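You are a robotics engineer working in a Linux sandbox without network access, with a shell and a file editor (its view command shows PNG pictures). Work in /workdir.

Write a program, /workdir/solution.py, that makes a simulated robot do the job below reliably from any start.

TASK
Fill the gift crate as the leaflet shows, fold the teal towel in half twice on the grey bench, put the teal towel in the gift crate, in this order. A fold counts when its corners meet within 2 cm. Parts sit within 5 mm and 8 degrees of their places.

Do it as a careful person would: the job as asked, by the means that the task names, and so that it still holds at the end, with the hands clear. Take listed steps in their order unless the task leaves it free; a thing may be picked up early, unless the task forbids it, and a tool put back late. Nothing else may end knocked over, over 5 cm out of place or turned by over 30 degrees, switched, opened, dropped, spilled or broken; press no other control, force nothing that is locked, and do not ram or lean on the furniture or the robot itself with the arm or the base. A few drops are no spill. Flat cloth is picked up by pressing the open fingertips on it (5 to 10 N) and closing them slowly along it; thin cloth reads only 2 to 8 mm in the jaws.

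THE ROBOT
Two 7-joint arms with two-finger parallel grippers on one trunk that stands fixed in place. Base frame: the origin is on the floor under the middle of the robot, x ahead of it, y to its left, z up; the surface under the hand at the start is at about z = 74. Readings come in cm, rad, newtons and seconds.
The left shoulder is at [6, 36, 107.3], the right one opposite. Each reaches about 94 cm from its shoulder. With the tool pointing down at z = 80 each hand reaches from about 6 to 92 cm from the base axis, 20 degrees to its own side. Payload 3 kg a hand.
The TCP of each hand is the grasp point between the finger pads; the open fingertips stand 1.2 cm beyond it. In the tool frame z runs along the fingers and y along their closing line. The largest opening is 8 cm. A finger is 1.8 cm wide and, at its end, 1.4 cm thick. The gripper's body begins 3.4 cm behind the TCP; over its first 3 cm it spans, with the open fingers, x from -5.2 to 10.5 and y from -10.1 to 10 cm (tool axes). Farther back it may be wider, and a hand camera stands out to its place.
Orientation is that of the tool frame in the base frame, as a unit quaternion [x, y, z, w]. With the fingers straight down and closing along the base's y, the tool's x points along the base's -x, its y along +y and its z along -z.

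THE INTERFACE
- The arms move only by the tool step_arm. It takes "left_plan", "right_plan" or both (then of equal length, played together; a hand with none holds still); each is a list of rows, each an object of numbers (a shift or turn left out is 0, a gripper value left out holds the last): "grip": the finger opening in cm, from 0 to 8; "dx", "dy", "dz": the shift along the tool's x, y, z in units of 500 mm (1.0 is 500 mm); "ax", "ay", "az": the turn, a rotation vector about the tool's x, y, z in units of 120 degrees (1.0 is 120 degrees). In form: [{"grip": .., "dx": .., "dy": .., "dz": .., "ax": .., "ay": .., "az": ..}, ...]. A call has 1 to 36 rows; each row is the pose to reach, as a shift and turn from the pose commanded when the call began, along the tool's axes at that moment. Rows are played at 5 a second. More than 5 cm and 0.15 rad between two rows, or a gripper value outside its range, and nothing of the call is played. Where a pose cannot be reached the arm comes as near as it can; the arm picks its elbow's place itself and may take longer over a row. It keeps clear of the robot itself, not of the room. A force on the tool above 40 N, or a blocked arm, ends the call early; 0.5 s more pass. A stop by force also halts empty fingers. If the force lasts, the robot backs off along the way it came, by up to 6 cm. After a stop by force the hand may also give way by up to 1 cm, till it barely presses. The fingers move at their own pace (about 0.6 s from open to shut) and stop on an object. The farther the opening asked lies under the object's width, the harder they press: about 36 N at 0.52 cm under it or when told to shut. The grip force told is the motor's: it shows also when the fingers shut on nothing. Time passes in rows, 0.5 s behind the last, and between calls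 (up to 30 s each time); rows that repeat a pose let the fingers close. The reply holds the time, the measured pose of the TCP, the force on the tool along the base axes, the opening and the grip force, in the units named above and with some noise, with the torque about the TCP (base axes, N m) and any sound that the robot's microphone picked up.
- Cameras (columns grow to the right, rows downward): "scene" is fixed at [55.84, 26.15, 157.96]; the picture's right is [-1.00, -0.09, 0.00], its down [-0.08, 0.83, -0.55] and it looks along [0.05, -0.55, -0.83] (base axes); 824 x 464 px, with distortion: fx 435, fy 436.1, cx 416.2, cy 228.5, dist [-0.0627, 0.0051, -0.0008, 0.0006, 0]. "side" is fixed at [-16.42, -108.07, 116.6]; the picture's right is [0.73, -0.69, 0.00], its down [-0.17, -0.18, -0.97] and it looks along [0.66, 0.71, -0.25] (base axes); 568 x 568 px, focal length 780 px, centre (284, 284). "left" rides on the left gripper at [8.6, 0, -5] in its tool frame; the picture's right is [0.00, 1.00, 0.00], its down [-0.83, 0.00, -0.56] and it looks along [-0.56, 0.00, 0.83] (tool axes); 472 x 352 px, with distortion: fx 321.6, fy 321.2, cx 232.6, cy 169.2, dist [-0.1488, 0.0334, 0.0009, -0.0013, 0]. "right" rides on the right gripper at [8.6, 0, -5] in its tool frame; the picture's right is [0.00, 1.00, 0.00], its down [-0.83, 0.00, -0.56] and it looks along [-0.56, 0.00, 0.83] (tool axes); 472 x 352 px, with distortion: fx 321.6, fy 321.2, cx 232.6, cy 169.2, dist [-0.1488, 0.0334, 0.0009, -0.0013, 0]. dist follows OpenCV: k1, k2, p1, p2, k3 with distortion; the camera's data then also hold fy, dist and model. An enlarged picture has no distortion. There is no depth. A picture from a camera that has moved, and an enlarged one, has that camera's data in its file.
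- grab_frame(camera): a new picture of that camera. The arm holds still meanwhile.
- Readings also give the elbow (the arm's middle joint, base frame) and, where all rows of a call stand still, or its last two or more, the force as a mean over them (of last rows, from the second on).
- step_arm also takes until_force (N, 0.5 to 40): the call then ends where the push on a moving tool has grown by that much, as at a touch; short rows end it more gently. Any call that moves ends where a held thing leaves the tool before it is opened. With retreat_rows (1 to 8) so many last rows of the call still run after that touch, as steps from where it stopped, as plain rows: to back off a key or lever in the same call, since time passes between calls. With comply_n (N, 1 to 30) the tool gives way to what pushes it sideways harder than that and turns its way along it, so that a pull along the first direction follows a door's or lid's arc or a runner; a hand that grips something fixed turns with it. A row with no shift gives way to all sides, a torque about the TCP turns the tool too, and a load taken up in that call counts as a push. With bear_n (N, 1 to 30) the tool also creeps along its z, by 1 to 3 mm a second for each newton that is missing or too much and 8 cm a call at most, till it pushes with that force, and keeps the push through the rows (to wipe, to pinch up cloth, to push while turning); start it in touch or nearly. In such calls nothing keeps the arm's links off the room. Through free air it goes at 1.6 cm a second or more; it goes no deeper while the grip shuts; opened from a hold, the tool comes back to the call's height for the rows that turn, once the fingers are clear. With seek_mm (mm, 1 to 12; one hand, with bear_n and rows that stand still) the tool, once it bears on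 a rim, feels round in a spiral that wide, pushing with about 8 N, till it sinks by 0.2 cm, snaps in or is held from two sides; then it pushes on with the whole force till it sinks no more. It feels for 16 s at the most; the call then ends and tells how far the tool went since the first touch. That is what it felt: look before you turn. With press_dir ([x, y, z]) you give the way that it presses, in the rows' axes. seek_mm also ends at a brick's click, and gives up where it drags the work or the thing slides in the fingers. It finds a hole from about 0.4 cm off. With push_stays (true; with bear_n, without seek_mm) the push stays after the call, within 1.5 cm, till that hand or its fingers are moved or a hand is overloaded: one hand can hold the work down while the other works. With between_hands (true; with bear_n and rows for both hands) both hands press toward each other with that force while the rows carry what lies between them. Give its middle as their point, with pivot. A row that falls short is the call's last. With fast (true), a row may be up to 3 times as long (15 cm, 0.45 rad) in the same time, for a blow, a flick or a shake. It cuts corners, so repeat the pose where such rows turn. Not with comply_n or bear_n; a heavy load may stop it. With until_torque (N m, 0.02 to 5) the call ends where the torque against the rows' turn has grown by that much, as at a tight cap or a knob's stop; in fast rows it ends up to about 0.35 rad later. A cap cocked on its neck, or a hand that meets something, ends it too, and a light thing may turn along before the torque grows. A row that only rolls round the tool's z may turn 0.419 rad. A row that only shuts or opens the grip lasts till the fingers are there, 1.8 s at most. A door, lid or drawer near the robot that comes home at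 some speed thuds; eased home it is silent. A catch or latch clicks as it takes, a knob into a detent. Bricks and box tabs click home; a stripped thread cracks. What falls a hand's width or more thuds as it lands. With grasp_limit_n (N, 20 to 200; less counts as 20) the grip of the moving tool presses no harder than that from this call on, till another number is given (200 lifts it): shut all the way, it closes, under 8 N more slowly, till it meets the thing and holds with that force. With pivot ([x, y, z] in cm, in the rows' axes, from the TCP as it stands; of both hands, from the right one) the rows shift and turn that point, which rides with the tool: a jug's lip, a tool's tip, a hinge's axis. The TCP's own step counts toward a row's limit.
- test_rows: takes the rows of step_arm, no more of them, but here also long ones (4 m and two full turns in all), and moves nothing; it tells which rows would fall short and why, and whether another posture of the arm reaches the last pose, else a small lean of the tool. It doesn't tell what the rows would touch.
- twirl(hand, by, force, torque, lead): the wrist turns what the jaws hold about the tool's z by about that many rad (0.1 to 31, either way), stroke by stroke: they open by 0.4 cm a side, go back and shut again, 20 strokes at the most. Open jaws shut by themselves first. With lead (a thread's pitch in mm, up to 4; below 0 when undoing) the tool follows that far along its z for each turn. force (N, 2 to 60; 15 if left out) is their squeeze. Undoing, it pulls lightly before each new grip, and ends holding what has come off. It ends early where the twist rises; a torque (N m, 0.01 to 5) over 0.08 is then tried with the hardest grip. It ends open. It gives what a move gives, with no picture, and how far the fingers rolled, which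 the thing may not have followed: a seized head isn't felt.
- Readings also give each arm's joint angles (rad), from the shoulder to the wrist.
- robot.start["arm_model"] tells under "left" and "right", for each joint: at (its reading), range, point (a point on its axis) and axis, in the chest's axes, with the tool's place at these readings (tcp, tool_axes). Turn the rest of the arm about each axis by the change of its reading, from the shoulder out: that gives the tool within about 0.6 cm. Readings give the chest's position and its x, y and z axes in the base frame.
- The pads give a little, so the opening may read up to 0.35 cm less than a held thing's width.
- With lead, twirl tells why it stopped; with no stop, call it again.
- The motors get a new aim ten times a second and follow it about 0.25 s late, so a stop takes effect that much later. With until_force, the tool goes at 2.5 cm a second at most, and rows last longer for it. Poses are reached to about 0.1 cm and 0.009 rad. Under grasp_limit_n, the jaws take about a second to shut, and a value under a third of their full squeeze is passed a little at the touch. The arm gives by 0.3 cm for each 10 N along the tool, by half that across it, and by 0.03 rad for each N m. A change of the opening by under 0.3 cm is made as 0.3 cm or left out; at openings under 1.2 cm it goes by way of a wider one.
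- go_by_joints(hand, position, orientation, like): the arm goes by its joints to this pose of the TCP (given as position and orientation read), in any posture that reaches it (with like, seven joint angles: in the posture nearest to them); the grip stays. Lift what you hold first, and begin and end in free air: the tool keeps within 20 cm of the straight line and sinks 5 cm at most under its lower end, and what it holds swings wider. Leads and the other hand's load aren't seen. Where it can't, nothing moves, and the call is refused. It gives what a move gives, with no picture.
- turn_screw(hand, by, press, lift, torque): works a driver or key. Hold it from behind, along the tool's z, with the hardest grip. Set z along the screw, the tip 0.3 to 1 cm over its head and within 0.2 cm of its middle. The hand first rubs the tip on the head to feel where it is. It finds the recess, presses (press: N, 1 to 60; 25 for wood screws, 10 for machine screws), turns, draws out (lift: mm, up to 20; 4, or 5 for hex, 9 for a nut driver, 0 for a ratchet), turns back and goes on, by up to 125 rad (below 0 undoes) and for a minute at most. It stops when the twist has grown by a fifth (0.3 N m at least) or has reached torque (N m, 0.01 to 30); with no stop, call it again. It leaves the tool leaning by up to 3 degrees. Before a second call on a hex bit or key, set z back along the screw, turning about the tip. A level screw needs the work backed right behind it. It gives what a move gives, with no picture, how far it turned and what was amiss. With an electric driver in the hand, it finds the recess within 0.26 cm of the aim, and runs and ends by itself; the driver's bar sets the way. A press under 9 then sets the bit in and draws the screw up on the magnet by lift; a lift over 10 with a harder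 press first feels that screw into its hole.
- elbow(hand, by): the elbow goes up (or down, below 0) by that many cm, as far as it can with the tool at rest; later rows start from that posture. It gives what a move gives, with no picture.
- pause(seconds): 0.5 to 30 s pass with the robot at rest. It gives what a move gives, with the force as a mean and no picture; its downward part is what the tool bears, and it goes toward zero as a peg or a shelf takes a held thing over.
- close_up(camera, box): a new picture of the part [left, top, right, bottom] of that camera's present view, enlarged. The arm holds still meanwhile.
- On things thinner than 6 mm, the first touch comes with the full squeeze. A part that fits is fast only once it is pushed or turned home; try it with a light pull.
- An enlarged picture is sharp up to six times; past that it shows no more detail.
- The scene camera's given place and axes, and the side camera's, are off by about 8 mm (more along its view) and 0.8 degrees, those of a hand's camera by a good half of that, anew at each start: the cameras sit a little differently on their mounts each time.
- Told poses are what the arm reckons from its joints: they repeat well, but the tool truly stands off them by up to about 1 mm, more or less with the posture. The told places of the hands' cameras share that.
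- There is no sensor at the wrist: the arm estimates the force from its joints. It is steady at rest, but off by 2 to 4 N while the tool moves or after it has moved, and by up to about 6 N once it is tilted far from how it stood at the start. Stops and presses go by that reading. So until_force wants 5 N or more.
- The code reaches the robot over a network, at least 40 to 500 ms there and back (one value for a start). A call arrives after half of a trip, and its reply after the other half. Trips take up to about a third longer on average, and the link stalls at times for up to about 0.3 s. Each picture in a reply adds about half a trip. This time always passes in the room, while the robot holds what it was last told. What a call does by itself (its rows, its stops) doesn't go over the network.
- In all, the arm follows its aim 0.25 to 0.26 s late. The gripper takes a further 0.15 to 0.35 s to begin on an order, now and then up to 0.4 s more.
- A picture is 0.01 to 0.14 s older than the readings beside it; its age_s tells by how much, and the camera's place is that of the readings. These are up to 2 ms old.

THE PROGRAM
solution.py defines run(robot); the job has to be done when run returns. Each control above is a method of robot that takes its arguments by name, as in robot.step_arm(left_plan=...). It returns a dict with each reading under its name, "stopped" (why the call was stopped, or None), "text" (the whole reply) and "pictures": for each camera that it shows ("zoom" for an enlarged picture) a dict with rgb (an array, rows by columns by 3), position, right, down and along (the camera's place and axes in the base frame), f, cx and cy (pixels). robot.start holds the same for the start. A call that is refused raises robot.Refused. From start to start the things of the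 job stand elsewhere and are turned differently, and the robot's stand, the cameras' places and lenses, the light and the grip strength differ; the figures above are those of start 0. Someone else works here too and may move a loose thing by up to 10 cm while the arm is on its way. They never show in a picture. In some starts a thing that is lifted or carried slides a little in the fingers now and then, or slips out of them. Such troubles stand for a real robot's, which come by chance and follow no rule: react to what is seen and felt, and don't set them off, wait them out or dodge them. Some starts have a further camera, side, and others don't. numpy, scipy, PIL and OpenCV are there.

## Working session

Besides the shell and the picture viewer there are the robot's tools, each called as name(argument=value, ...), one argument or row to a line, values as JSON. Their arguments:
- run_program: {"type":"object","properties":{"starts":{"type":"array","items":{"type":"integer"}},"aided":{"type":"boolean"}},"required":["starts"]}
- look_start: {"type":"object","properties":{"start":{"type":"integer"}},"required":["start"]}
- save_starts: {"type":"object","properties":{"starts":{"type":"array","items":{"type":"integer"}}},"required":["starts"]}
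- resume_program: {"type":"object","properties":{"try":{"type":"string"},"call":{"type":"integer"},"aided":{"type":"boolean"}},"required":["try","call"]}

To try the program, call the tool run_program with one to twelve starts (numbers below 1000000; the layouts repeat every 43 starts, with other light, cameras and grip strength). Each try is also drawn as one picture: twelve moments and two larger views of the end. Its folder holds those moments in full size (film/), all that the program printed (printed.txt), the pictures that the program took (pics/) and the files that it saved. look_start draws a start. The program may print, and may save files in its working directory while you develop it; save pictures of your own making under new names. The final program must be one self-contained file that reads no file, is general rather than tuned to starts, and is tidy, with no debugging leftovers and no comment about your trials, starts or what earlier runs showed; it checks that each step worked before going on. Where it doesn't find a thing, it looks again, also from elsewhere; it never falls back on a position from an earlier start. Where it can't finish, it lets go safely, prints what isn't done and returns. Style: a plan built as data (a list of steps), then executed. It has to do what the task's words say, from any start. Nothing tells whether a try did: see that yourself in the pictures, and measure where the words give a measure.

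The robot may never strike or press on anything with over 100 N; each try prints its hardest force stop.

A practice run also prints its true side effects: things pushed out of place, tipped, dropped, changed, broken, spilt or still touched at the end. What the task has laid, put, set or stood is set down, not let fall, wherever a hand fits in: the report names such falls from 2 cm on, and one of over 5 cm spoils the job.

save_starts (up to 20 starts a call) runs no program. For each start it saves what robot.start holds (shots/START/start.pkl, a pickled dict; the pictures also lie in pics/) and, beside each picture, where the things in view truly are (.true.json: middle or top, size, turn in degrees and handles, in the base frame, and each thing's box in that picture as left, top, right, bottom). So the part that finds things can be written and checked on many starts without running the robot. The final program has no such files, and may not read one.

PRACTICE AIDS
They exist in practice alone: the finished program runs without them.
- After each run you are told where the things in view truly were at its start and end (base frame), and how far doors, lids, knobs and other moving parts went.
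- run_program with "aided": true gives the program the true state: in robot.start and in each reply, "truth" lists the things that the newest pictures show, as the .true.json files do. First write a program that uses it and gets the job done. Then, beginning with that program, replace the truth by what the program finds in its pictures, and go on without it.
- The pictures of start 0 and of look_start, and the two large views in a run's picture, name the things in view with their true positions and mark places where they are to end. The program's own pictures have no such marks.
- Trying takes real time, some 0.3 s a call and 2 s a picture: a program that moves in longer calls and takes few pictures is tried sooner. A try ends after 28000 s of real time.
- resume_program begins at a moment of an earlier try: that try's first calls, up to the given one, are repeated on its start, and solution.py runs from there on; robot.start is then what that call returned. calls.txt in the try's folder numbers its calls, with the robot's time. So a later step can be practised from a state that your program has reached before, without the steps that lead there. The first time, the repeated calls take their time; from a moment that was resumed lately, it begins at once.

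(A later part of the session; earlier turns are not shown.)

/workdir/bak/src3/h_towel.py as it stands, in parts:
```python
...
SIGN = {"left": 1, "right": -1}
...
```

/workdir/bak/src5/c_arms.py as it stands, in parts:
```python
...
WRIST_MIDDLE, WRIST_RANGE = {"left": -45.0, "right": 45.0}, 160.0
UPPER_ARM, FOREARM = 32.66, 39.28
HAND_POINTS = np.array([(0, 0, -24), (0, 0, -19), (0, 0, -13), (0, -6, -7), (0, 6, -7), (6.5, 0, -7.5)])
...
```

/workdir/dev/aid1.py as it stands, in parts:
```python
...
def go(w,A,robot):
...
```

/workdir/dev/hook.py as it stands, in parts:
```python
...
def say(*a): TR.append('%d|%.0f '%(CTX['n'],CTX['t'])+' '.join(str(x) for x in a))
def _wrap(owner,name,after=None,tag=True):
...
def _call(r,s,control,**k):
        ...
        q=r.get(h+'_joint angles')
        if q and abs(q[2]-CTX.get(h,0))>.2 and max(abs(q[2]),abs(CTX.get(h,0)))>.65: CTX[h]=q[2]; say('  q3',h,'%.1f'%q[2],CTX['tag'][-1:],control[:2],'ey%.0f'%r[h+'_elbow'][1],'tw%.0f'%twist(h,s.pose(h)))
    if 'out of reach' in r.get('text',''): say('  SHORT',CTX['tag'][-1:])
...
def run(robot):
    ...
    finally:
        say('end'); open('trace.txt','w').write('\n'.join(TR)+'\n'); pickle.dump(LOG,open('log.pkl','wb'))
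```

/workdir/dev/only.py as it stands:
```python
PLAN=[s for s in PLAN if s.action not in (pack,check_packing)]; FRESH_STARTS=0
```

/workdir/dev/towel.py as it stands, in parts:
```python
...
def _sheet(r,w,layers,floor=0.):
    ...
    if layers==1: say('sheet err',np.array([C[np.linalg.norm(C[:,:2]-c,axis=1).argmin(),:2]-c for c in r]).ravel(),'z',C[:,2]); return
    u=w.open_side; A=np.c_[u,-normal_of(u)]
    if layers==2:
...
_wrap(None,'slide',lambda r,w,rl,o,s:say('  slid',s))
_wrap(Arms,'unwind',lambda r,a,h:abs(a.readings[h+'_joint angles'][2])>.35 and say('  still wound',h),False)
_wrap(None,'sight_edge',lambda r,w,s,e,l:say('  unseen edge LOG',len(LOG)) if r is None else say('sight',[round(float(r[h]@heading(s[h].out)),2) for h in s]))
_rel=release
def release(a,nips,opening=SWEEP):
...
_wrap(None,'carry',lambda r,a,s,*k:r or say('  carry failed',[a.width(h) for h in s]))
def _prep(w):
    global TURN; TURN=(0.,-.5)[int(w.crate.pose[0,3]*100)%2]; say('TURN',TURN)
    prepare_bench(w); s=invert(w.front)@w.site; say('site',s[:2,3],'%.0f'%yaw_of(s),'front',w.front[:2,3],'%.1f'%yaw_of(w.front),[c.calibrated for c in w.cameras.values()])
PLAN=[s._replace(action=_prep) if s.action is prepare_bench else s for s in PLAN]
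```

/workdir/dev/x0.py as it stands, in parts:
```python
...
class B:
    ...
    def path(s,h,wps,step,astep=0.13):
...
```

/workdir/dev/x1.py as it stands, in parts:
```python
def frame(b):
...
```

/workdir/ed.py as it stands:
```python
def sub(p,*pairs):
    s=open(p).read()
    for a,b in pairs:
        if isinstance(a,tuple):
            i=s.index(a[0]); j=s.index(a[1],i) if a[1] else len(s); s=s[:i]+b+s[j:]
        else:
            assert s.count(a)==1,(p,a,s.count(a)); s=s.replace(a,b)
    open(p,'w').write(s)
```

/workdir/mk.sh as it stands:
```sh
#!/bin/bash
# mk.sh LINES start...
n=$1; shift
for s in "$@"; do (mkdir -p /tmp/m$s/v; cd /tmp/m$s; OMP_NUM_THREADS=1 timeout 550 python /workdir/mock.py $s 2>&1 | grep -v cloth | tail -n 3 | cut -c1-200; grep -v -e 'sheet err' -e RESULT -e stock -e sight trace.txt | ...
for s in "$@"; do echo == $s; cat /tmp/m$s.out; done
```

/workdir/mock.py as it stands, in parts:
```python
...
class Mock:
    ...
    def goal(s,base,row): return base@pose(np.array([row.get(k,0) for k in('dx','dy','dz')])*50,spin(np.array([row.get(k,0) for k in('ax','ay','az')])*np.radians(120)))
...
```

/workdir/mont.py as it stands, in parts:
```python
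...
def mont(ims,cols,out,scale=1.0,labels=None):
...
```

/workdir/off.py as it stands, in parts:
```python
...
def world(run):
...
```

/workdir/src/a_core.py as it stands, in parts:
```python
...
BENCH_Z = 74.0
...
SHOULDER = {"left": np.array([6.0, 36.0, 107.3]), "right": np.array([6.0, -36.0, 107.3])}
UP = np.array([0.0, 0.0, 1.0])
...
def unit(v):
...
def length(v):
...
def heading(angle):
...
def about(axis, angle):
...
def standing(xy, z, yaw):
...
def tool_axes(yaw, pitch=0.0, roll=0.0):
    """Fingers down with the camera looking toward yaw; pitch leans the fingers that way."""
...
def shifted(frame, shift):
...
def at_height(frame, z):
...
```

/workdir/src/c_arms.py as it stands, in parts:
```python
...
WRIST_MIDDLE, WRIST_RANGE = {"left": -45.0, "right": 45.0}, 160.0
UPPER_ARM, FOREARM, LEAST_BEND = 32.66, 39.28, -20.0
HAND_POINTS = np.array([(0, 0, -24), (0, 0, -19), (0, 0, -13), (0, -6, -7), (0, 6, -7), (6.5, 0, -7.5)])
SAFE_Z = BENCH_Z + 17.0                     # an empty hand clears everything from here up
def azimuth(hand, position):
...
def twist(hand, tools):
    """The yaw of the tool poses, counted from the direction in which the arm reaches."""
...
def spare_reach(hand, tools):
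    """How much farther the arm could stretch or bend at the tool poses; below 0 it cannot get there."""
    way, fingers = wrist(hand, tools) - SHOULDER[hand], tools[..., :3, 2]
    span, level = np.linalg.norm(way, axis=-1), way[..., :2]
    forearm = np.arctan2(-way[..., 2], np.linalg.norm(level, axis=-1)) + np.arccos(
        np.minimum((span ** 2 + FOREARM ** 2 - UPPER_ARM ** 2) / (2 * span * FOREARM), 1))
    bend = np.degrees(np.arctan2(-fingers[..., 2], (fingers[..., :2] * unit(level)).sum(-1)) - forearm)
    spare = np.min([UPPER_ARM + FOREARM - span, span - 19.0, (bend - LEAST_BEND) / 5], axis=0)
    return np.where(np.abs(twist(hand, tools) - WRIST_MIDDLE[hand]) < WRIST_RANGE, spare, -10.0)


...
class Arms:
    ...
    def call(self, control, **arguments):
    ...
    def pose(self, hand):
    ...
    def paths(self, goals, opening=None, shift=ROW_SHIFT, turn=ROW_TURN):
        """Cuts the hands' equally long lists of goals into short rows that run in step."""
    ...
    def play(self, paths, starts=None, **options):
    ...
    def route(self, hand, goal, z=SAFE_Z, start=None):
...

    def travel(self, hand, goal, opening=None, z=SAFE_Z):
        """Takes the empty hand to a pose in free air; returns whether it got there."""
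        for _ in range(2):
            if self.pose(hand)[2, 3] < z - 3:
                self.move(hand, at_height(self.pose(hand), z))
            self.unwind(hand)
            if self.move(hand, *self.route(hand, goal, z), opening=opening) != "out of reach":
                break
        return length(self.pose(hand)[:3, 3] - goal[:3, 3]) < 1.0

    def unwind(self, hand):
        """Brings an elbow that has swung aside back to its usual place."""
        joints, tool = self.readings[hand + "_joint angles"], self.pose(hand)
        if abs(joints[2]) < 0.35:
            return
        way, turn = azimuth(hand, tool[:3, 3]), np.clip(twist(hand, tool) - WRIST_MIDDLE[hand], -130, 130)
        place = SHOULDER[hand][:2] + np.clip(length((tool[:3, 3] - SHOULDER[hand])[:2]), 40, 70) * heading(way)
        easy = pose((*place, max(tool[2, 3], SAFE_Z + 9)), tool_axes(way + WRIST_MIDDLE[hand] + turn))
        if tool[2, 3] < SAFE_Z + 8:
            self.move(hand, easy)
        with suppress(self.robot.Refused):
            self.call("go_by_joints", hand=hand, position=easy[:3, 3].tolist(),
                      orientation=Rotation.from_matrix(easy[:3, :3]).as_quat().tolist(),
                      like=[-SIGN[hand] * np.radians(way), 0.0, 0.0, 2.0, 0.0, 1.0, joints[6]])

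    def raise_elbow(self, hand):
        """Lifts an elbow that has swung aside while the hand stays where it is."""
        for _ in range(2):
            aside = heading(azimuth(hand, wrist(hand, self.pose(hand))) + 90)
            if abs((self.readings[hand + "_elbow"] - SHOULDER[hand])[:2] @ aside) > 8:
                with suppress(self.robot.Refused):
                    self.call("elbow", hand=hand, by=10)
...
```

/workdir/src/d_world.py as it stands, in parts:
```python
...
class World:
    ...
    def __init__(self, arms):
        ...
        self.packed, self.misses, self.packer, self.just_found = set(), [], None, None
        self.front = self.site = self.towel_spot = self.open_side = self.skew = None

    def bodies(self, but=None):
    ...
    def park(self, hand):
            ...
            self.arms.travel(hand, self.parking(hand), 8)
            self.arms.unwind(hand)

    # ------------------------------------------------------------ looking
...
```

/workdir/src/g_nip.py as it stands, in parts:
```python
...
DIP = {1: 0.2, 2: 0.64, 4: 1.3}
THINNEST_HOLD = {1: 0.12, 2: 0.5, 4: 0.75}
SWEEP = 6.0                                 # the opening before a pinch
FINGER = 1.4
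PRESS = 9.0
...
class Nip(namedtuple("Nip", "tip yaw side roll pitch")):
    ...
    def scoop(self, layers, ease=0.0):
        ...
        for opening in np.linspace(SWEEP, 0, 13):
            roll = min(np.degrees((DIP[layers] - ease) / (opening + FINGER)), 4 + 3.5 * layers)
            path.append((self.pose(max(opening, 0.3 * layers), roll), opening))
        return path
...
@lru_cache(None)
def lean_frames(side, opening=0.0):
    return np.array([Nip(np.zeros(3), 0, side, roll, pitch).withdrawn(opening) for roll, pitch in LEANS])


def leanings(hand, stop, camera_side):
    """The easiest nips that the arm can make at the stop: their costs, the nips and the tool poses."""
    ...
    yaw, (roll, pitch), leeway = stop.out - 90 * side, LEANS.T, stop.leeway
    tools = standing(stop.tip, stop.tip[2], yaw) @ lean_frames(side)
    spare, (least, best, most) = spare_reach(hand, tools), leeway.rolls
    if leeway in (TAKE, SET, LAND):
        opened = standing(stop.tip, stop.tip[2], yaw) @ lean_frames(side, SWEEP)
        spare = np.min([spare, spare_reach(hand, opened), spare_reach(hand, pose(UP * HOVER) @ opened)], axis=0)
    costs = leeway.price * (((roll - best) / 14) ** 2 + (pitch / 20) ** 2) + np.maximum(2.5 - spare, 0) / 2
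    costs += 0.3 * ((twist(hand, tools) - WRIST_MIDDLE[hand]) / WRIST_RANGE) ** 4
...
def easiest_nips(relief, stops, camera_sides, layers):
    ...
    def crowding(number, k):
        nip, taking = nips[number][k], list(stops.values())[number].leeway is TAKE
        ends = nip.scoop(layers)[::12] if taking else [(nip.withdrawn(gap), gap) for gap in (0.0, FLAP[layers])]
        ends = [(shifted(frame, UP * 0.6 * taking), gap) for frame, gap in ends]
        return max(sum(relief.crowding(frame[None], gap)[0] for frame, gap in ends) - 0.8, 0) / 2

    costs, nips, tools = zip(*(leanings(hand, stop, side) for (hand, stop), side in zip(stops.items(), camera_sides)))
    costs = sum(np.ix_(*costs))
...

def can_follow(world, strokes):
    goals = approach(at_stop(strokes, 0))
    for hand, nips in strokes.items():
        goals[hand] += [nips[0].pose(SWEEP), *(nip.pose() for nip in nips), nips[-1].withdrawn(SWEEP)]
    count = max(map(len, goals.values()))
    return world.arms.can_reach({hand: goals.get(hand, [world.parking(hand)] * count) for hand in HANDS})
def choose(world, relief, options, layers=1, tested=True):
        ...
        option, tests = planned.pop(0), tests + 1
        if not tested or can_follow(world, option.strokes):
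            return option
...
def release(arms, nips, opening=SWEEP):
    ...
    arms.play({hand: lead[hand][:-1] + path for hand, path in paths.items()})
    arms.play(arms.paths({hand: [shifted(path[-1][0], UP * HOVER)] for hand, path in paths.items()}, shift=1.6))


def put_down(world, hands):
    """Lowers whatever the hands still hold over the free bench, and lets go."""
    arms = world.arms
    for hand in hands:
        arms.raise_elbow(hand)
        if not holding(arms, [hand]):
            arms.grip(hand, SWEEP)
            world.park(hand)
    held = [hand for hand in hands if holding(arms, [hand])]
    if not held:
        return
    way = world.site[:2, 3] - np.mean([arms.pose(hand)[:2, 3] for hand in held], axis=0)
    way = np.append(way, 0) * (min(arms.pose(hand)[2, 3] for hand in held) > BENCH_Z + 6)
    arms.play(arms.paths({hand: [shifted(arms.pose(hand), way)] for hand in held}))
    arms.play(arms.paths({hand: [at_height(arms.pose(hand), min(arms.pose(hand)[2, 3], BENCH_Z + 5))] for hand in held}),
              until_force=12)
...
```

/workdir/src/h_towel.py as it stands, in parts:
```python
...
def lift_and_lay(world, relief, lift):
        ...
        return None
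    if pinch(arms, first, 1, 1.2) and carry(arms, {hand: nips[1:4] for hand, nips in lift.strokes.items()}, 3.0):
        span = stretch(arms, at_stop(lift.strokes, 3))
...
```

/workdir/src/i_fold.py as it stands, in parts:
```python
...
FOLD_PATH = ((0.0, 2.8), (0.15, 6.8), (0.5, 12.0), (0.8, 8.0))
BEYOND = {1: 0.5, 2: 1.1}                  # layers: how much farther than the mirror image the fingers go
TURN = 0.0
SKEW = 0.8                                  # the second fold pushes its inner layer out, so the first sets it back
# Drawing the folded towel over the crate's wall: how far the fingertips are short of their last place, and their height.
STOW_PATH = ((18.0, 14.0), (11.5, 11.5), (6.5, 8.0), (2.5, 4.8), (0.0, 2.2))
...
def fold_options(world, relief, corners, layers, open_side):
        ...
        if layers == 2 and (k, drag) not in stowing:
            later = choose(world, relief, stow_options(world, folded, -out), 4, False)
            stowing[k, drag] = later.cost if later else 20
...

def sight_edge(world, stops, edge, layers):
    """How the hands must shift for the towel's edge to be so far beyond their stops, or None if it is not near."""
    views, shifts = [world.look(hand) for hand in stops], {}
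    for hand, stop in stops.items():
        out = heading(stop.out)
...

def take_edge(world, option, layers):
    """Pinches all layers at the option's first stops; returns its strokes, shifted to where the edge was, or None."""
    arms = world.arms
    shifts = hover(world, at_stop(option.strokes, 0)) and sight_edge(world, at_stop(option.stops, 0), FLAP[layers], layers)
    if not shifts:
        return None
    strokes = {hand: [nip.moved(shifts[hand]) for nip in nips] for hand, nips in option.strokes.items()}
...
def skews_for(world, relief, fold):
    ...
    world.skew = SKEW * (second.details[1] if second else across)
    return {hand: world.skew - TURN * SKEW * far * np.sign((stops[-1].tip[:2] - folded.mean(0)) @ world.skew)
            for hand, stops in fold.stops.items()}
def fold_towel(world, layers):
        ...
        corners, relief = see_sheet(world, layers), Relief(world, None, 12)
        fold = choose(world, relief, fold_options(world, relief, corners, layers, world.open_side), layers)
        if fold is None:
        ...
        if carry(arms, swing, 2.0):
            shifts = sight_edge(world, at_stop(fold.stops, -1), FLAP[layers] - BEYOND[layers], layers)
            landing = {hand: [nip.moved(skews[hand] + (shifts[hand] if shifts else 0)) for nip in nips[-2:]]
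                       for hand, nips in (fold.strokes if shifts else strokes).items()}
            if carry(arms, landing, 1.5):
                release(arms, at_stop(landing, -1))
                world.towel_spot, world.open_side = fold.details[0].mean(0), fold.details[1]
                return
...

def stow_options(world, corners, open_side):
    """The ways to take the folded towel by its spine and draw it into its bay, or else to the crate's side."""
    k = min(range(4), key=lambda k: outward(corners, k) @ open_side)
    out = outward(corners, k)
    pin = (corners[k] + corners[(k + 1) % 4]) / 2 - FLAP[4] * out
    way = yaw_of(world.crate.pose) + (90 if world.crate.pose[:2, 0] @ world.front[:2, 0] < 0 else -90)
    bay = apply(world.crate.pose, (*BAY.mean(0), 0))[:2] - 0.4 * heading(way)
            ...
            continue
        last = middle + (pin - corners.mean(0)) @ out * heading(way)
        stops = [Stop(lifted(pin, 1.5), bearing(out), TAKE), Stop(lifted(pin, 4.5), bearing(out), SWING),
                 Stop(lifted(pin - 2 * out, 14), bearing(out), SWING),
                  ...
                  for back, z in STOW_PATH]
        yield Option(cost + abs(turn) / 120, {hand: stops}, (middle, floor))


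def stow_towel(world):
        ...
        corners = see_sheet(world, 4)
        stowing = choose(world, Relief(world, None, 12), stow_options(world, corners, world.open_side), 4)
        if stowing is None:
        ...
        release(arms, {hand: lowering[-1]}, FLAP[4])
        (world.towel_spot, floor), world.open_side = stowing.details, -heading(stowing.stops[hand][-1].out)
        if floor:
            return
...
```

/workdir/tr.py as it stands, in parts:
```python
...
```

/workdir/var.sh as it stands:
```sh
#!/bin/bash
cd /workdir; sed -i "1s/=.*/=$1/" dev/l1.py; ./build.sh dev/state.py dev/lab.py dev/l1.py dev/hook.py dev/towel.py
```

```bash
cd /workdir && cat off.py; cat > /tmp/a.py <<'EOF'
import pickle,glob,numpy as np,sys
np.set_printoptions(suppress=True,precision=1,linewidth=170)
for d in sorted(glob.glob('/workdir/runs/04[67]*')):
    L=pickle.load(open(d+'/log.pkl','rb'))
    S=[l for l in L if 'fold_towel' in l['tag'] and 'sight_edge' in l['tag']]
    if len(S)<4: continue
    C=[np.array(l['T']['teal towel']['own_corners']) for l in S[:4]]
    hands=np.array([l['tool'][:2,3] for l in S[:2]]); mid=C[0][:,:2].mean(0); u=mid-hands.mean(0); u/=np.linalg.norm(u); v=np.array([-u[1],u[0]])
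    far=np.argsort((C[0][:,:2]-mid)@u)[2:]; far=far[np.argsort(-C[0][far,:2]@v)]
    D=(C[3]-C[0])[far,:2]@np.c_[u,v]
    print(d[-11:],'far corner moved (u,v)',D[0],D[1],'rot pred v %.1f'%(D[1,0]-D[0,0]))
EOF
python /tmp/a.py
```

```text
"""offline planning: from off import *; w,L=world('040_start4')"""
import sys,pickle,re,numpy as np,subprocess
import solution as S
from solution import *
from mock import Mock
np.set_printoptions(suppress=True,precision=1,linewidth=170)
def world(run):
    subprocess.run(['python','mklab.py',run]); g=dict(vars(S)); exec(open('dev/state.py').read(),g)
    m=Mock(int(run.split('start')[1])); w=g['restore'](m)
    return w,pickle.load(open(f'runs/{run}/log.pkl','rb'))
def rect(points):
    c=cv2.boxPoints(cv2.minAreaRect(points.astype(np.float32))); return c[::1 if cv2.contourArea(c,True)>0 else -1].astype(float)
047_start10 far corner moved (u,v) [-3.5 -0.3] [-4.2 -0.1] rot pred v -0.7
047_start17 far corner moved (u,v) [-12.3   0.2] [-12.    0.3] rot pred v 0.3
/047_start2 far corner moved (u,v) [-8.3  0. ] [-8.   0.1] rot pred v 0.3
047_start21 far corner moved (u,v) [-3.8 -0.1] [-3.9  0.1] rot pred v -0.1
/047_start3 far corner moved (u,v) [-3.9  0. ] [-3.9  0.2] rot pred v 0.0
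/047_start5 far corner moved (u,v) [-7.5  0.8] [-7.2 -0.1] rot pred v 0.3
/047_start7 far corner moved (u,v) [-8.  -0.6] [-7.7 -0.6] rot pred v 0.3
```

```bash
cd /workdir && python - <<'EOF'
import pickle,cv2
from mont import mont
ims=[];lab=[]
for s in (7,17):
    L=pickle.load(open(f'/workdir/runs/047_start{s}/log.pkl','rb'))
    I=[i for i,l in enumerate(L) if 'fold_towel' in l['tag'] and 'see_' not in l['tag']]
    print([(i,L[i]['cam'],L[i]['tag'][10:]) for i in I])
    for i in I[2:6]+I[7:8]: ims.append(L[i]['pic']['rgb'][...,::-1].copy()); lab.append(i)
mont(ims,5,'/workdir/v/a.png',0.7,lab)
EOF
```

```text
[(21, 'left', '/sight_edge'), (22, 'right', '/sight_edge'), (23, 'left', '/sight_edge'), (24, 'right', '/sight_edge'), (25, 'left', ''), (26, 'left', ''), (28, 'left', '/sight_edge'), (29, 'left', '/sight_edge'), (30, 'left', '')]
[(23, 'left', '/sight_edge'), (24, 'right', '/sight_edge'), (25, 'left', '/sight_edge'), (26, 'right', '/sight_edge'), (27, 'left', ''), (28, 'left', ''), (30, 'left', '/sight_edge'), (31, 'left', '/sight_edge'), (32, 'left', '')]
```

View /workdir/v/a.png

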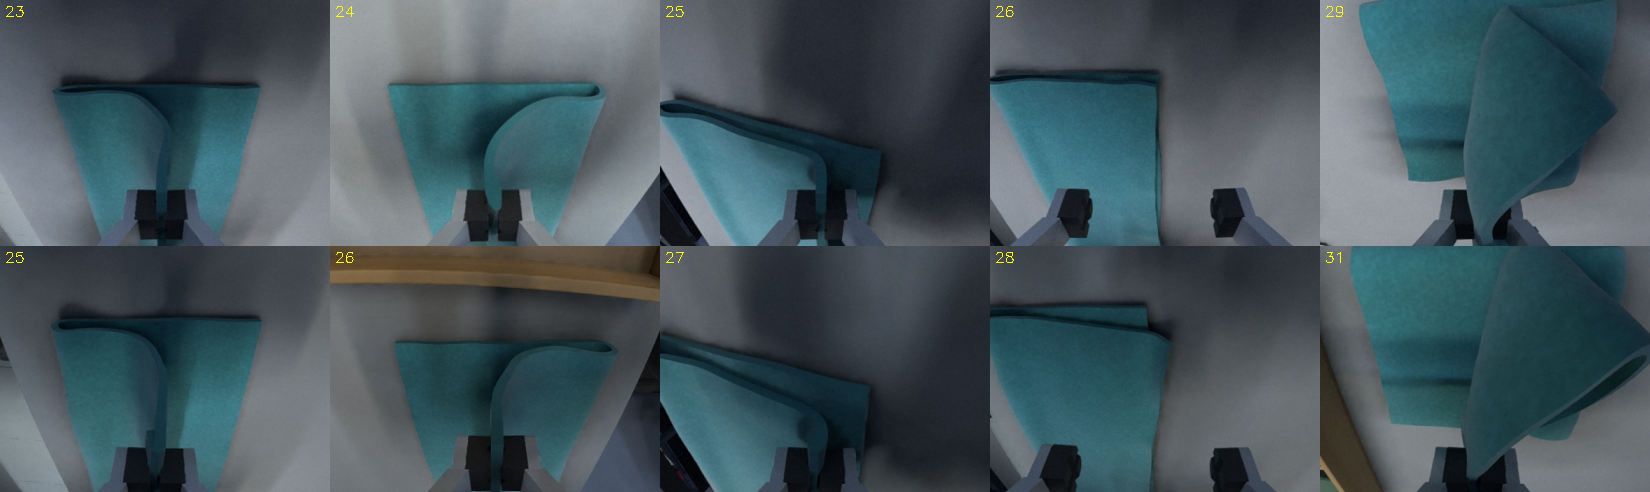

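```bash
cd /workdir && for s in 2 3 5 7 10 17 21; do echo -n "$s: "; grep -B4 -h 'land' runs/047_start$s/trace.txt | grep -e land -e pinch -e sight | cut -d' ' -f2- | tr -d "[](),'" | tr -s ' ' | tr '\n' ';' ; grep -h 'chose.*far' runs/047_start$s/trace.txt | head -1 | tr -d "[](),'" | cut -d' ' -f6-; done; python - <<'EOF'
import pickle,cv2
from mont import mont
ims=[];lab=[]
for s in (2,3,5,10,17,21):
    L=pickle.load(open(f'/workdir/runs/047_start{s}/log.pkl','rb'))
    I=[i for i,l in enumerate(L) if 'fold_towel' in l['tag'] and 'see_' not in l['tag']]
    for i in I[2:4]: ims.append(L[i]['pic']['rgb'][150:,130:340,::-1].copy()); lab.append('%d%s'%(s,L[i]['cam'][0]))
mont(ims,6,'/workdir/v/a.png',1.2,lab)
EOF
```

```text
2: sight -0.18 -0.23;pinch left 0.46 75.48 0 0 -82 right 0.77 75.52 0 0 48;sight -0.03 0.32;land 0.4 2.6 2.3 0.3 0.3 3.3 1.7 0.4 -> 2.8 0.3 3.1 1.9 3.3 0.7 2.1 0.4;l -1 24 0 2 r 1 12 6 2 drag 8
3: sight -0.13 -0.03;pinch left 0.49 75.54 0 0 -77 right 0.41 75.64 0 0 48;sight 0.27 0.1;land -0.7 1.3 2.2 0.3 0.4 3.5 4.1 0.3 -> 2.5 0.3 2.7 2.2 4. 0.9 3.6 0.3;l -1 24 0 1 r 1 12 6 1 drag 4
5: sight -0.03 0.12;pinch left 0.72 75.5 0 0 -95 right 0.32 75.44 0 0 38;sight 0.52 0.92;land -0.3 1.8 2.5 0.3 0.3 2.8 1.9 1.6 -> 1.8 1.4 3. 0.3 1.9 1.2 2.1 0.8;l -1 24 0 -7 r 1 12 12 -7 drag 8
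7: sight -0.18 0.02;pinch left 0.68 75.5 0 0 -76 right 0.42 75.47 0 0 55;sight 0.17 0.27;land 0.4 2.7 2.3 0.3 -0. 1.5 2.6 0.3 -> 2.4 1.1 2.5 0.3 3.3 1.7 3.1 0.3;l -1 24 0 3 r 1 12 18 3 drag 8
10: pinch left 0.42 75.5 0 0 -88 right 0.51 75.49 0 0 35;sight 0.55 -0.03;land -0.1 1.6 2.7 0.4 0.7 2.8 1.7 0.4 -> 2.7 1.7 3. 0.3 2.5 1. 1.6 0.3;l -1 24 0 0 r 1 24 6 0 drag 4
17: sight -0.18 -0.33;pinch left 0.4 75.45 0 0 -78 right 0.62 75.49 0 0 54;sight -0.03 0.42;land -0.1 1.5 1.6 0.4 0.3 2.8 2.4 0.4 -> 3.6 1.8 1.8 0.4 2.5 0.3 1.9 0.8;l -1 24 0 0 r 1 12 6 0 drag 12
21: sight 0.32 -0.08;land 0.6 3.1 2.6 0.3 0.3 2.2 2. 0.3 -> 2.6 0.9 2.9 0.3 2.8 1. 2.3 0.3;l -1 24 0 -2 r 1 12 24 -2 drag 4
```

View /workdir/v/a.png

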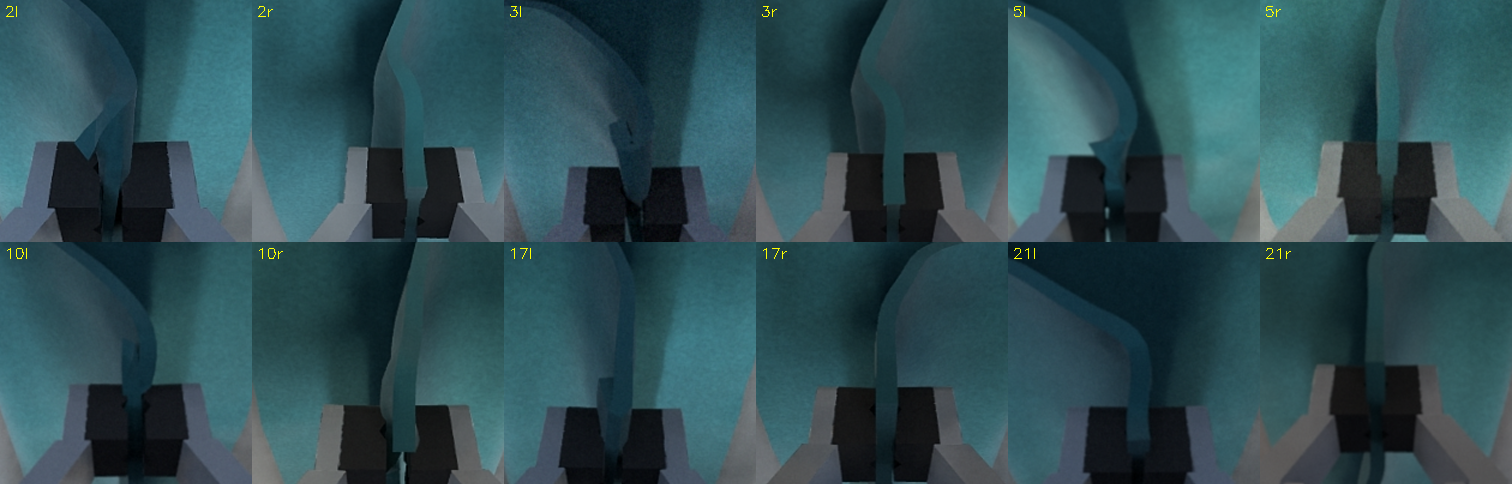

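```bash
cd /workdir && cp -r src bak/src6 && cat > /tmp/e.py <<'EOF'
import sys; sys.path.insert(0,'/workdir')
from ed import sub
sub('src/c_arms.py',
("UPPER_ARM, FOREARM, LEAST_BEND = 32.66, 39.28, -20.0","UPPER_ARM, FOREARM = 32.66, 39.28"),
('''    """How much farther the arm could stretch or bend at the tool poses; below 0 it cannot get there."""''',
 '''    """How much farther the arm could stretch or bend at the tool poses; below 0 it cannot get there.

    A wrist that is nearly straight cannot lean the hand sideways without rolling over.
    """'''),
('''    spare = np.min([UPPER_ARM + FOREARM - span, span - 19.0, (bend - LEAST_BEND) / 5], axis=0)
''','''    sideways = np.degrees(np.abs((fingers[..., 1::-1] * (1, -1) * unit(level)).sum(-1)))
    spare = np.min([UPPER_ARM + FOREARM - span, span - 19.0, (bend - 0.6 * sideways + 6) / 3], axis=0)
'''),
(("    def travel(self","    def raise_elbow"),'''    def travel(self, hand, goal, opening=None, z=SAFE_Z):
        """Takes the empty hand to a pose in free air; returns whether it got there."""
        for stuck in (False, True):
            if self.pose(hand)[2, 3] < z - 3:
                self.move(hand, at_height(self.pose(hand), z))
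            if stuck or self.is_wound(hand):
                self.unwind(hand)
            if self.move(hand, *self.route(hand, goal, z), opening=opening) != "out of reach":
                break
        return length(self.pose(hand)[:3, 3] - goal[:3, 3]) < 1.0

    def is_wound(self, hand):
        joints = self.readings[hand + "_joint angles"]
        return abs(joints[2]) > 0.35 or abs(joints[4]) > 1.3

    def unwind(self, hand):
        """Brings an elbow that has swung aside, or a wrist that has rolled over, back to the usual posture."""
        self.raise_elbow(hand)
        tool = self.pose(hand)
        way, turn = azimuth(hand, tool[:3, 3]), np.clip(twist(hand, tool) - WRIST_MIDDLE[hand], -130, 130)
        place = SHOULDER[hand][:2] + np.clip(length((tool[:3, 3] - SHOULDER[hand])[:2]), 40, 70) * heading(way)
        easy = pose((*place, max(tool[2, 3], SAFE_Z + 9)), tool_axes(way + WRIST_MIDDLE[hand] + turn))
        if tool[2, 3] < SAFE_Z + 8:
            self.move(hand, easy)
        with suppress(self.robot.Refused):
            self.call("go_by_joints", hand=hand, position=easy[:3, 3].tolist(),
                      orientation=Rotation.from_matrix(easy[:3, :3]).as_quat().tolist(),
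                      like=[-SIGN[hand] * np.radians(way), 0.0, 0.0, 2.0, 0.0, 1.0,
                            SIGN[hand] * np.radians(WRIST_MIDDLE[hand] + turn)])

'''))
sub('src/d_world.py',
('''            self.arms.unwind(hand)
''','''            if self.arms.is_wound(hand):
                self.arms.unwind(hand)
'''),
("        self.front = self.site = self.towel_spot = self.open_side = self.skew = None\n","        self.front = self.site = self.towel_spot = self.skew = None\n        self.open_sides = {}                # for each fold, the way from its crease to the edges that it has brought together\n"))
sub('src/g_nip.py',
('''            roll = min(np.degrees((DIP[layers] - ease) / (opening + FINGER)), 4 + 3.5 * layers)
''','''            roll = min(np.degrees((DIP[layers] - ease) / (opening + FINGER)), SCOOP_ROLL[layers])
'''),
("THINNEST_HOLD = {1: 0.12, 2: 0.5, 4: 0.75}\n","THINNEST_HOLD = {1: 0.12, 2: 0.5, 4: 0.75}\nSCOOP_ROLL = {1: 7.5, 2: 11.0, 4: 18.0}     # the most that the hand rolls for it\n"),
('''def lean_frames(side, opening=0.0):
    return np.array([Nip(np.zeros(3), 0, side, roll, pitch).withdrawn(opening) for roll, pitch in LEANS])


def leanings(hand, stop, camera_side):''','''def lean_frames(side, opening=0.0, scoop=0.0):
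    return np.array([Nip(np.zeros(3), 0, side, roll + scoop, pitch).withdrawn(opening) for roll, pitch in LEANS])


def leanings(hand, stop, camera_side, layers):'''),
('''    tools = standing(stop.tip, stop.tip[2], yaw) @ lean_frames(side)
''','''    place = standing(stop.tip, stop.tip[2], yaw)
    tools = place @ lean_frames(side)
'''),
('''        opened = standing(stop.tip, stop.tip[2], yaw) @ lean_frames(side, SWEEP)
        spare = np.min([spare, spare_reach(hand, opened), spare_reach(hand, pose(UP * HOVER) @ opened)], axis=0)
''','''        opened, shut = place @ lean_frames(side, SWEEP), place @ lean_frames(side, 0.0, SCOOP_ROLL[layers] * (leeway is TAKE))
        spare = np.min([spare, *spare_reach(hand, np.array([opened, pose(UP * HOVER) @ opened, shut]))], axis=0)
'''),
("leanings(hand, stop, side) for","leanings(hand, stop, side, layers) for"),
('''def can_follow(world, strokes):
    goals = approach(at_stop(strokes, 0))
    for hand, nips in strokes.items():
        goals[hand] += [nips[0].pose(SWEEP), *(nip.pose() for nip in nips), nips[-1].withdrawn(SWEEP)]
''','''def can_follow(world, strokes, layers):
    """Asks the robot whether its arms can do the strokes, with some room to spare between two hands."""
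    goals, middle = approach(at_stop(strokes, 0)), np.mean([nips[0].tip for nips in strokes.values()], axis=0)
    for hand, nips in strokes.items():
        goals[hand] += [frame for frame, _ in nips[0].moved(0.6 * unit(middle - nips[0].tip)).scoop(layers)[::12]]
        goals[hand] += [*(nip.pose() for nip in nips[1:]), nips[-1].withdrawn(SWEEP)]
'''),
("can_follow(world, option.strokes):","can_follow(world, option.strokes, layers):"),
('''    arms.play(arms.paths({hand: [shifted(path[-1][0], UP * HOVER)] for hand, path in paths.items()}, shift=1.6))
''','''    arms.play(arms.paths({hand: [shifted(path[-1][0], UP * HOVER)] for hand, path in paths.items()}, shift=1.6))
    part_hands(arms, nips)


def part_hands(arms, hands):
    """Takes two hands that have worked side by side away from each other."""
    if len(hands) == 2:
        away = unit((arms.pose("left") - arms.pose("right"))[:3, 3] * (1, 1, 0))
        arms.play(arms.paths({hand: [shifted(arms.pose(hand), 2 * UP + away * (3 if hand == "left" else -9))]
                              for hand in hands}))
'''),
(("def put_down",None),'''def put_down(world, hands):
    """Lowers whatever the hands still hold over the free bench, and lets go."""
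    arms = world.arms
    for hand in hands:
        arms.raise_elbow(hand)
    way = world.site[:2, 3] - np.mean([arms.pose(hand)[:2, 3] for hand in hands], axis=0)
    if any(holding(arms, [hand]) and arms.pose(hand)[2, 3] > BENCH_Z + 6 for hand in hands):
        arms.play(arms.paths({hand: [shifted(arms.pose(hand), np.append(way, 0))] for hand in hands}))
        arms.play(arms.paths({hand: [at_height(arms.pose(hand), min(arms.pose(hand)[2, 3], BENCH_Z + 6))] for hand in hands}),
                  until_force=12)
        world.towel_spot = world.site[:2, 3]
    arms.play({hand: [(arms.pose(hand), SWEEP)] for hand in hands})
    arms.play(arms.paths({hand: [shifted(arms.pose(hand), UP * HOVER)] for hand in hands}))
    part_hands(arms, hands)
'''))
sub('src/h_towel.py',
('''    if pinch(arms, first, 1, 1.2) and carry(arms,''','''    if not pinch(arms, first, 1, 1.2):
        release(arms, first)
        return None
    if carry(arms,'''))
sub('src/i_fold.py',
('''BEYOND = {1: 0.5, 2: 1.1}                  # layers: how much farther than the mirror image the fingers go
TURN = 0.0
SKEW = 0.8                                  # the second fold pushes its inner layer out, so the first sets it back
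''','''BEYOND = {1: 0.9, 2: 0.85}                  # layers: how much farther than the mirror image the fingers go
SKEW = 0.8                                  # the second fold pushes its inner layer out, so the first sets it back
OFF_CENTRE = 3.0                            # the folded towel is carried nearer to its loose corners
'''),
("world.skew - TURN * SKEW * far * np.sign(","world.skew + SKEW / 2 * far * np.sign("),
("stow_options(world, folded, -out)","stow_options(world, folded, {1: open_side, 2: -out})"),
("layers, world.open_side), layers)","layers, world.open_sides.get(1)), layers)"),
('''def sight_edge(world, stops, edge, layers):
    """How the hands must shift for the towel's edge to be so far beyond their stops, or None if it is not near."""
    views, shifts = [world.look(hand) for hand in stops], {}
''','''def sight_edge(views, stops, edge, layers):
    """How the hands must shift for the towel's edge to be so far beyond their stops, or None if it is not near."""
    shifts = {}
'''),
('''def take_edge(''','''def sight_drift(views, corners, far, layers):
    """How far the towel's far end is seen to have drifted sideways from these corners."""
    drifts = []
    for corner in sorted(corners, key=lambda corner: -corner @ far)[:2]:
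        out = normal_of(far) * np.sign((corner - corners.mean(0)) @ normal_of(far))
        shift = edge_shift(views, corner - 1.5 * far, corner - 5 * far, out, layers, 0.0)
        drifts += [shift * out] if shift is not None and abs(shift) < 1.5 else []
    return np.mean(drifts, axis=0) if drifts else np.zeros(2)


def take_edge('''),
('''    shifts = hover(world, at_stop(option.strokes, 0)) and sight_edge(world, at_stop(option.stops, 0), FLAP[layers], layers)
    if not shifts:
''','''    if not hover(world, at_stop(option.strokes, 0)):
        return None
    shifts = sight_edge([world.look(hand) for hand in option.stops], at_stop(option.stops, 0), FLAP[layers], layers)
    if not shifts:
'''),
('''            shifts = sight_edge(world, at_stop(fold.stops, -1), FLAP[layers] - BEYOND[layers], layers)
            landing = {hand: [nip.moved(skews[hand] + (shifts[hand] if shifts else 0)) for nip in nips[-2:]]
''','''            views = [world.look(hand) for hand in strokes]
            shifts = sight_edge(views, at_stop(fold.stops, -1), FLAP[layers] - BEYOND[layers], layers)
            drift = sight_drift(views, *fold.details, layers)
            landing = {hand: [nip.moved(skews[hand] + drift + (shifts[hand] if shifts else 0)) for nip in nips[-2:]]
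'''),
("world.towel_spot, world.open_side = fold.details[0].mean(0), fold.details[1]","world.towel_spot, world.open_sides[layers] = fold.details[0].mean(0), fold.details[1]"),
("def stow_options(world, corners, open_side):","def stow_options(world, corners, open_sides):"),
("outward(corners, k) @ open_side)\n    out = outward(corners, k)\n    pin = (corners[k] + corners[(k + 1) % 4]) / 2 - FLAP[4] * out\n",
 "outward(corners, k) @ open_sides[2])\n    out = outward(corners, k)\n    aside = OFF_CENTRE * np.sign(open_sides[1] @ normal_of(out)) * normal_of(out)\n    pin = (corners[k] + corners[(k + 1) % 4]) / 2 - FLAP[4] * out + aside\n"),
("        last = middle + (pin - corners.mean(0)) @ out * heading(way)\n","        turning = about(\"z\", turn)[:2, :2]\n        last = middle + turning @ (pin - corners.mean(0))\n"),
("{hand: stops}, (middle, floor))","{hand: stops},\n                     (middle, floor, {fold: turning @ side for fold, side in open_sides.items()}))"),
("stow_options(world, corners, world.open_side), 4)","stow_options(world, corners, world.open_sides), 4)"),
("        (world.towel_spot, floor), world.open_side = stowing.details, -heading(stowing.stops[hand][-1].out)\n","        world.towel_spot, floor, world.open_sides = stowing.details\n"))
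sub('dev/towel.py',
("u=w.open_side;","u=w.open_sides[min(layers,3)//3+1];"),
("lambda r,w,s,e,l:say('  unseen","lambda r,v,s,e,l:say('  unseen"),
("_rel=release","_wrap(None,'sight_drift',lambda r,v,c,f,l:say('drift %.2f'%(r@-normal_of(f))),False)\n_rel=release"),
("    global TURN; TURN=(0.,-.5)[int(w.crate.pose[0,3]*100)%2]; say('TURN',TURN)\n","    vary(w)\n"),
("def _prep(w):","def vary(w): pass\ndef _prep(w):"),
("_wrap(Arms,'unwind',lambda r,a,h:abs(a.readings[h+'_joint angles'][2])>.35 and","_wrap(Arms,'unwind',lambda r,a,h:a.is_wound(h) and"))
sub('dev/hook.py',
("        if q and abs(q[2]","        if q: QL.append((CTX['n'],CTX['tag'][-1:],control,h,q,r[h+'_elbow'],s.pose(h)))\n        if q and abs(q[2]"),
("TR=[];","TR=[];QL=[];"),
("pickle.dump(LOG,open('log.pkl','wb'))","pickle.dump(LOG,open('log.pkl','wb')); pickle.dump(QL,open('q.pkl','wb'))"))
EOF
python /tmp/e.py && cat > dev/vary.py <<'EOF'

def vary(w):
    k=int(w.crate.pose[0,3]*1000)
    FLAP[1]=(2.3,2.8)[k%2]; say('TURN',FLAP[1])
EOF
./build.sh dev/hook.py dev/towel.py dev/vary.py dev/only.py && ./mk.sh 30 29 10
```

```text
== 29
   HIT hand gift crate -0.11
Stopped: the towel does not lie neatly in 4 layers. Not done: check the towel in the crate
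calls 167 pics 33 36s
TURN 2.8
see L1 area 191 [13.87 22.82] gap 7.9 
site [20. 37.] -0 front [25.82  5.5 ] -0.0 [True, True]
see L1 area 193 [13.85 22.84] gap 7.8 
chose -6.1 (-1, -1, 1.0) [('l', -1, 12, 24, 179), ('r', 1, 24, 0, 179)] 
pinch [('left', 0.5, 76.97, 0, 0, -98), ('right', 0.5, 77.15, 6, 18, 40)]
stretch 15.3 24.8
see L1 area 642 [22.01 29.7 ] gap 0.3 
chose -20.2 (-1, 1, 6.0) [('l', 1, 12, 18, 179), ('r', -1, 24, 0, 179)] 
pinch [('left', 0.5, 76.97, 0, 0, -114), ('right', 0.5, 77.13, 0, 12, 33)]
stretch 24.9 24.8
see L1 area 868 [29.69 29.7 ] gap 0.3 
see L1 area 868 [29.69 29.69] gap 0.3 
chose 4.6 far 1 [('l', -1, 24, 0, 1), ('r', 1, 12, 18, 1)] drag 4
pinch [('left', 0.5, 76.03, 0, 12, -126), ('right', 0.5, 75.87, 0, 0, 22)]
  unseen edge LOG 25
drift 0.00
see L2 area 402 [13.88 29.71] gap 0.3 
chose 1.8 far -89 [('l', 1, 24, 0, -88)] drag 0
pinch [('left', 0.9, 76.22, 0, 0, -19)]
drift -0.18
  RELOCATED crate
see L4 area 197 [13.39 15.07] gap 0.3 
chose 1.8 floor 0.6 [('l', 1, -6, 0, -89)] 
pinch [('left', 1.5, 76.76, 0, 0, 1)]
see L4 area 187 [12.96 14.56] gap 0.3 
end
== 10
calls 165 pics 33 25s
TURN 2.8
see L1 area 192 [13.9  22.84] gap 7.8 
site [23. 40.] 0 front [ 31.87 -17.09] -9.3 [True, True]
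see L1 area 192 [13.86 22.76] gap 7.9 
chose -11.3 (-1, 1, 1.0) [('l', 1, 12, 0, 170), ('r', -1, 24, 0, 170)] 
pinch [('left', 0.5, 76.97, 0, 0, -20), ('right', 0.5, 76.97, 0, 0, 95)]
stretch 18.6 25.0
see L1 area 642 [22.06 29.67] gap 0.3 
chose -21.9 (-1, 1, 6.0) [('l', 1, 12, 0, 170), ('r', -1, 24, 0, 170)] 
pinch [('left', 0.5, 76.97, 0, 0, -93), ('right', 0.5, 76.97, 0, 0, 43)]
stretch 24.8 25.1
see L1 area 867 [29.66 29.71] gap 0.4 
see L1 area 868 [29.7 29.7] gap 0.4 
chose 2.8 far -9 [('l', -1, 24, 0, -9), ('r', 1, 18, 0, -9)] drag 8
pinch [('left', 0.5, 75.87, 0, 0, -95), ('right', 0.5, 75.87, 0, 0, 32)]
  unseen edge LOG 25
drift 0.02
see L2 area 401 [13.83 29.69] gap 0.3 
chose 0.2 far 81 [('l', -1, 24, 0, 80)] drag 0
pinch [('left', 0.9, 76.22, 0, 0, 17)]
drift 0.18
  RELOCATED crate
see L4 area 195 [13.38 14.97] gap 0.2 
chose 0.1 floor 0.6 [('l', -1, 0, 0, -98)] 
pinch [('left', 1.5, 76.76, 0, 0, 0)]
see L4 area 186 [13.04 14.63] gap 0.3 
end
```

```bash
cd /workdir && grep -n -B3 -A12 'HIT' mock.py | head -60; cd /tmp/m29 && python /workdir/mock.py 29 2>&1 | grep -B2 -A1 HIT | cut -c1-150 | head -20
```

```text
51-                    s.W[h]=w
52-                pts=apply(g,hand_skin(round(s.W[h],1)))
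53-                for b in s.B.values():
54:                    if b.distance(g[:3,3])<15 and not(s.held and b is s.held[1]) and b.distance(pts).min()<-.1: print('   HIT hand',b.name,round(b.distance(pts).min(),2))
55-                if s.held and s.held[0]==h:
56-                    b=s.held[1]; b.pose=g@s.held[2]
57-                    if s.falls.get(b.name) and s.t-s.t0>2: s.fall(b); s.W[h]=0; return s.reply('the held thing left the tool')
58-                    if k.get('until_force'):
59-                        c=s.B['gift crate']; seat=c.pose@pose(PARTS[b.name].seat); low=apply(b.pose,skin_of(b.name)[0])[:,2].min()
60-                        floor=seat[2,3] if length((seat-b.pose)[:2,3])<.5 else 74.6 if c.distance(np.append(b.pose[:2,3],74.3))<0 else 74
61-                        if low<floor: s.P[h]=shifted(g,UP*(floor-low)); b.pose=s.P[h]@s.held[2]; return s.reply('force')
62-        if getattr(s,'let',0) and not s.nip:
63-            s.let=False; s.before=getattr(s,'before',np.zeros(2)); s.stage+=1; L=list(s.last.values()); m=np.mean(L,0); h=list(s.last)[0]; y=unit(s.P[h][:2,1]); d=y*np.sign(y@(m-s.before)); n=normal_of(d)
64-            deep,wide,off=[(22,29.7,0),(29.7,29.7,0),(13.8,29.7,0),(15.5,13.8,0),(15.5,13.8,0)][min(s.stage,5)-1]
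65-            s.cloth=np.array([m+d*a+n*b for a,b in((4.5,wide/2),(4.5,-wide/2),(4.5-deep,-wide/2),(4.5-deep,wide/2))]); print('   cloth',s.stage,s.cloth.mean(0),'t %.0f'%s.t)
66-        s.t+=.6; return s.reply()
   cloth 1 [39.86 42.78] t 114
   cloth 2 [43.71 42.84] t 189
   HIT hand gift crate -0.19
   HIT hand gift crate -0.23
   HIT hand gift crate -0.2
   HIT hand gift crate -0.17
   HIT hand gift crate -0.15
   HIT hand gift crate -0.14
   HIT hand gift crate -0.13
   HIT hand gift crate -0.12
   HIT hand gift crate -0.11
   cloth 3 [50.99 42.02] t 246
```

```bash
cd /workdir && cat > /tmp/e.py <<'EOF'
import sys; sys.path.insert(0,'/workdir')
from ed import sub
sub('src/g_nip.py',
('''        nip, taking = nips[number][k], list(stops.values())[number].leeway is TAKE
        ends = nip.scoop(layers)[::12] if taking else [(nip.withdrawn(gap), gap) for gap in (0.0, FLAP[layers])]
        ends = [(shifted(frame, UP * 0.6 * taking), gap) for frame, gap in ends]
        return max(sum(relief.crowding(frame[None], gap)[0] for frame, gap in ends) - 0.8, 0) / 2
''','''        nip, leeway = nips[number][k], list(stops.values())[number].leeway
        ends = nip.scoop(layers)[::12] if leeway is TAKE else [(nip.withdrawn(gap), gap) for gap in (0.0, FLAP[layers])]
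        play = [(*way * heading(nip.yaw), 0.6 * (leeway is TAKE)) for way in ((-1.5, 1.5) if leeway is LAND else (0,))]
        costs = [relief.crowding(np.array([shifted(frame, shift) for shift in play]), gap).max() for frame, gap in ends]
        return max(sum(costs) - 0.8, 0) / 2
'''))
EOF
python /tmp/e.py; ./build.sh dev/hook.py dev/towel.py dev/vary.py dev/only.py && ./mk.sh 0 29 17
```

```text
== 29
Stopped: the towel does not lie neatly in 4 layers. Not done: check the towel in the crate
calls 167 pics 33 33s
== 17
calls 152 pics 34 33s
```

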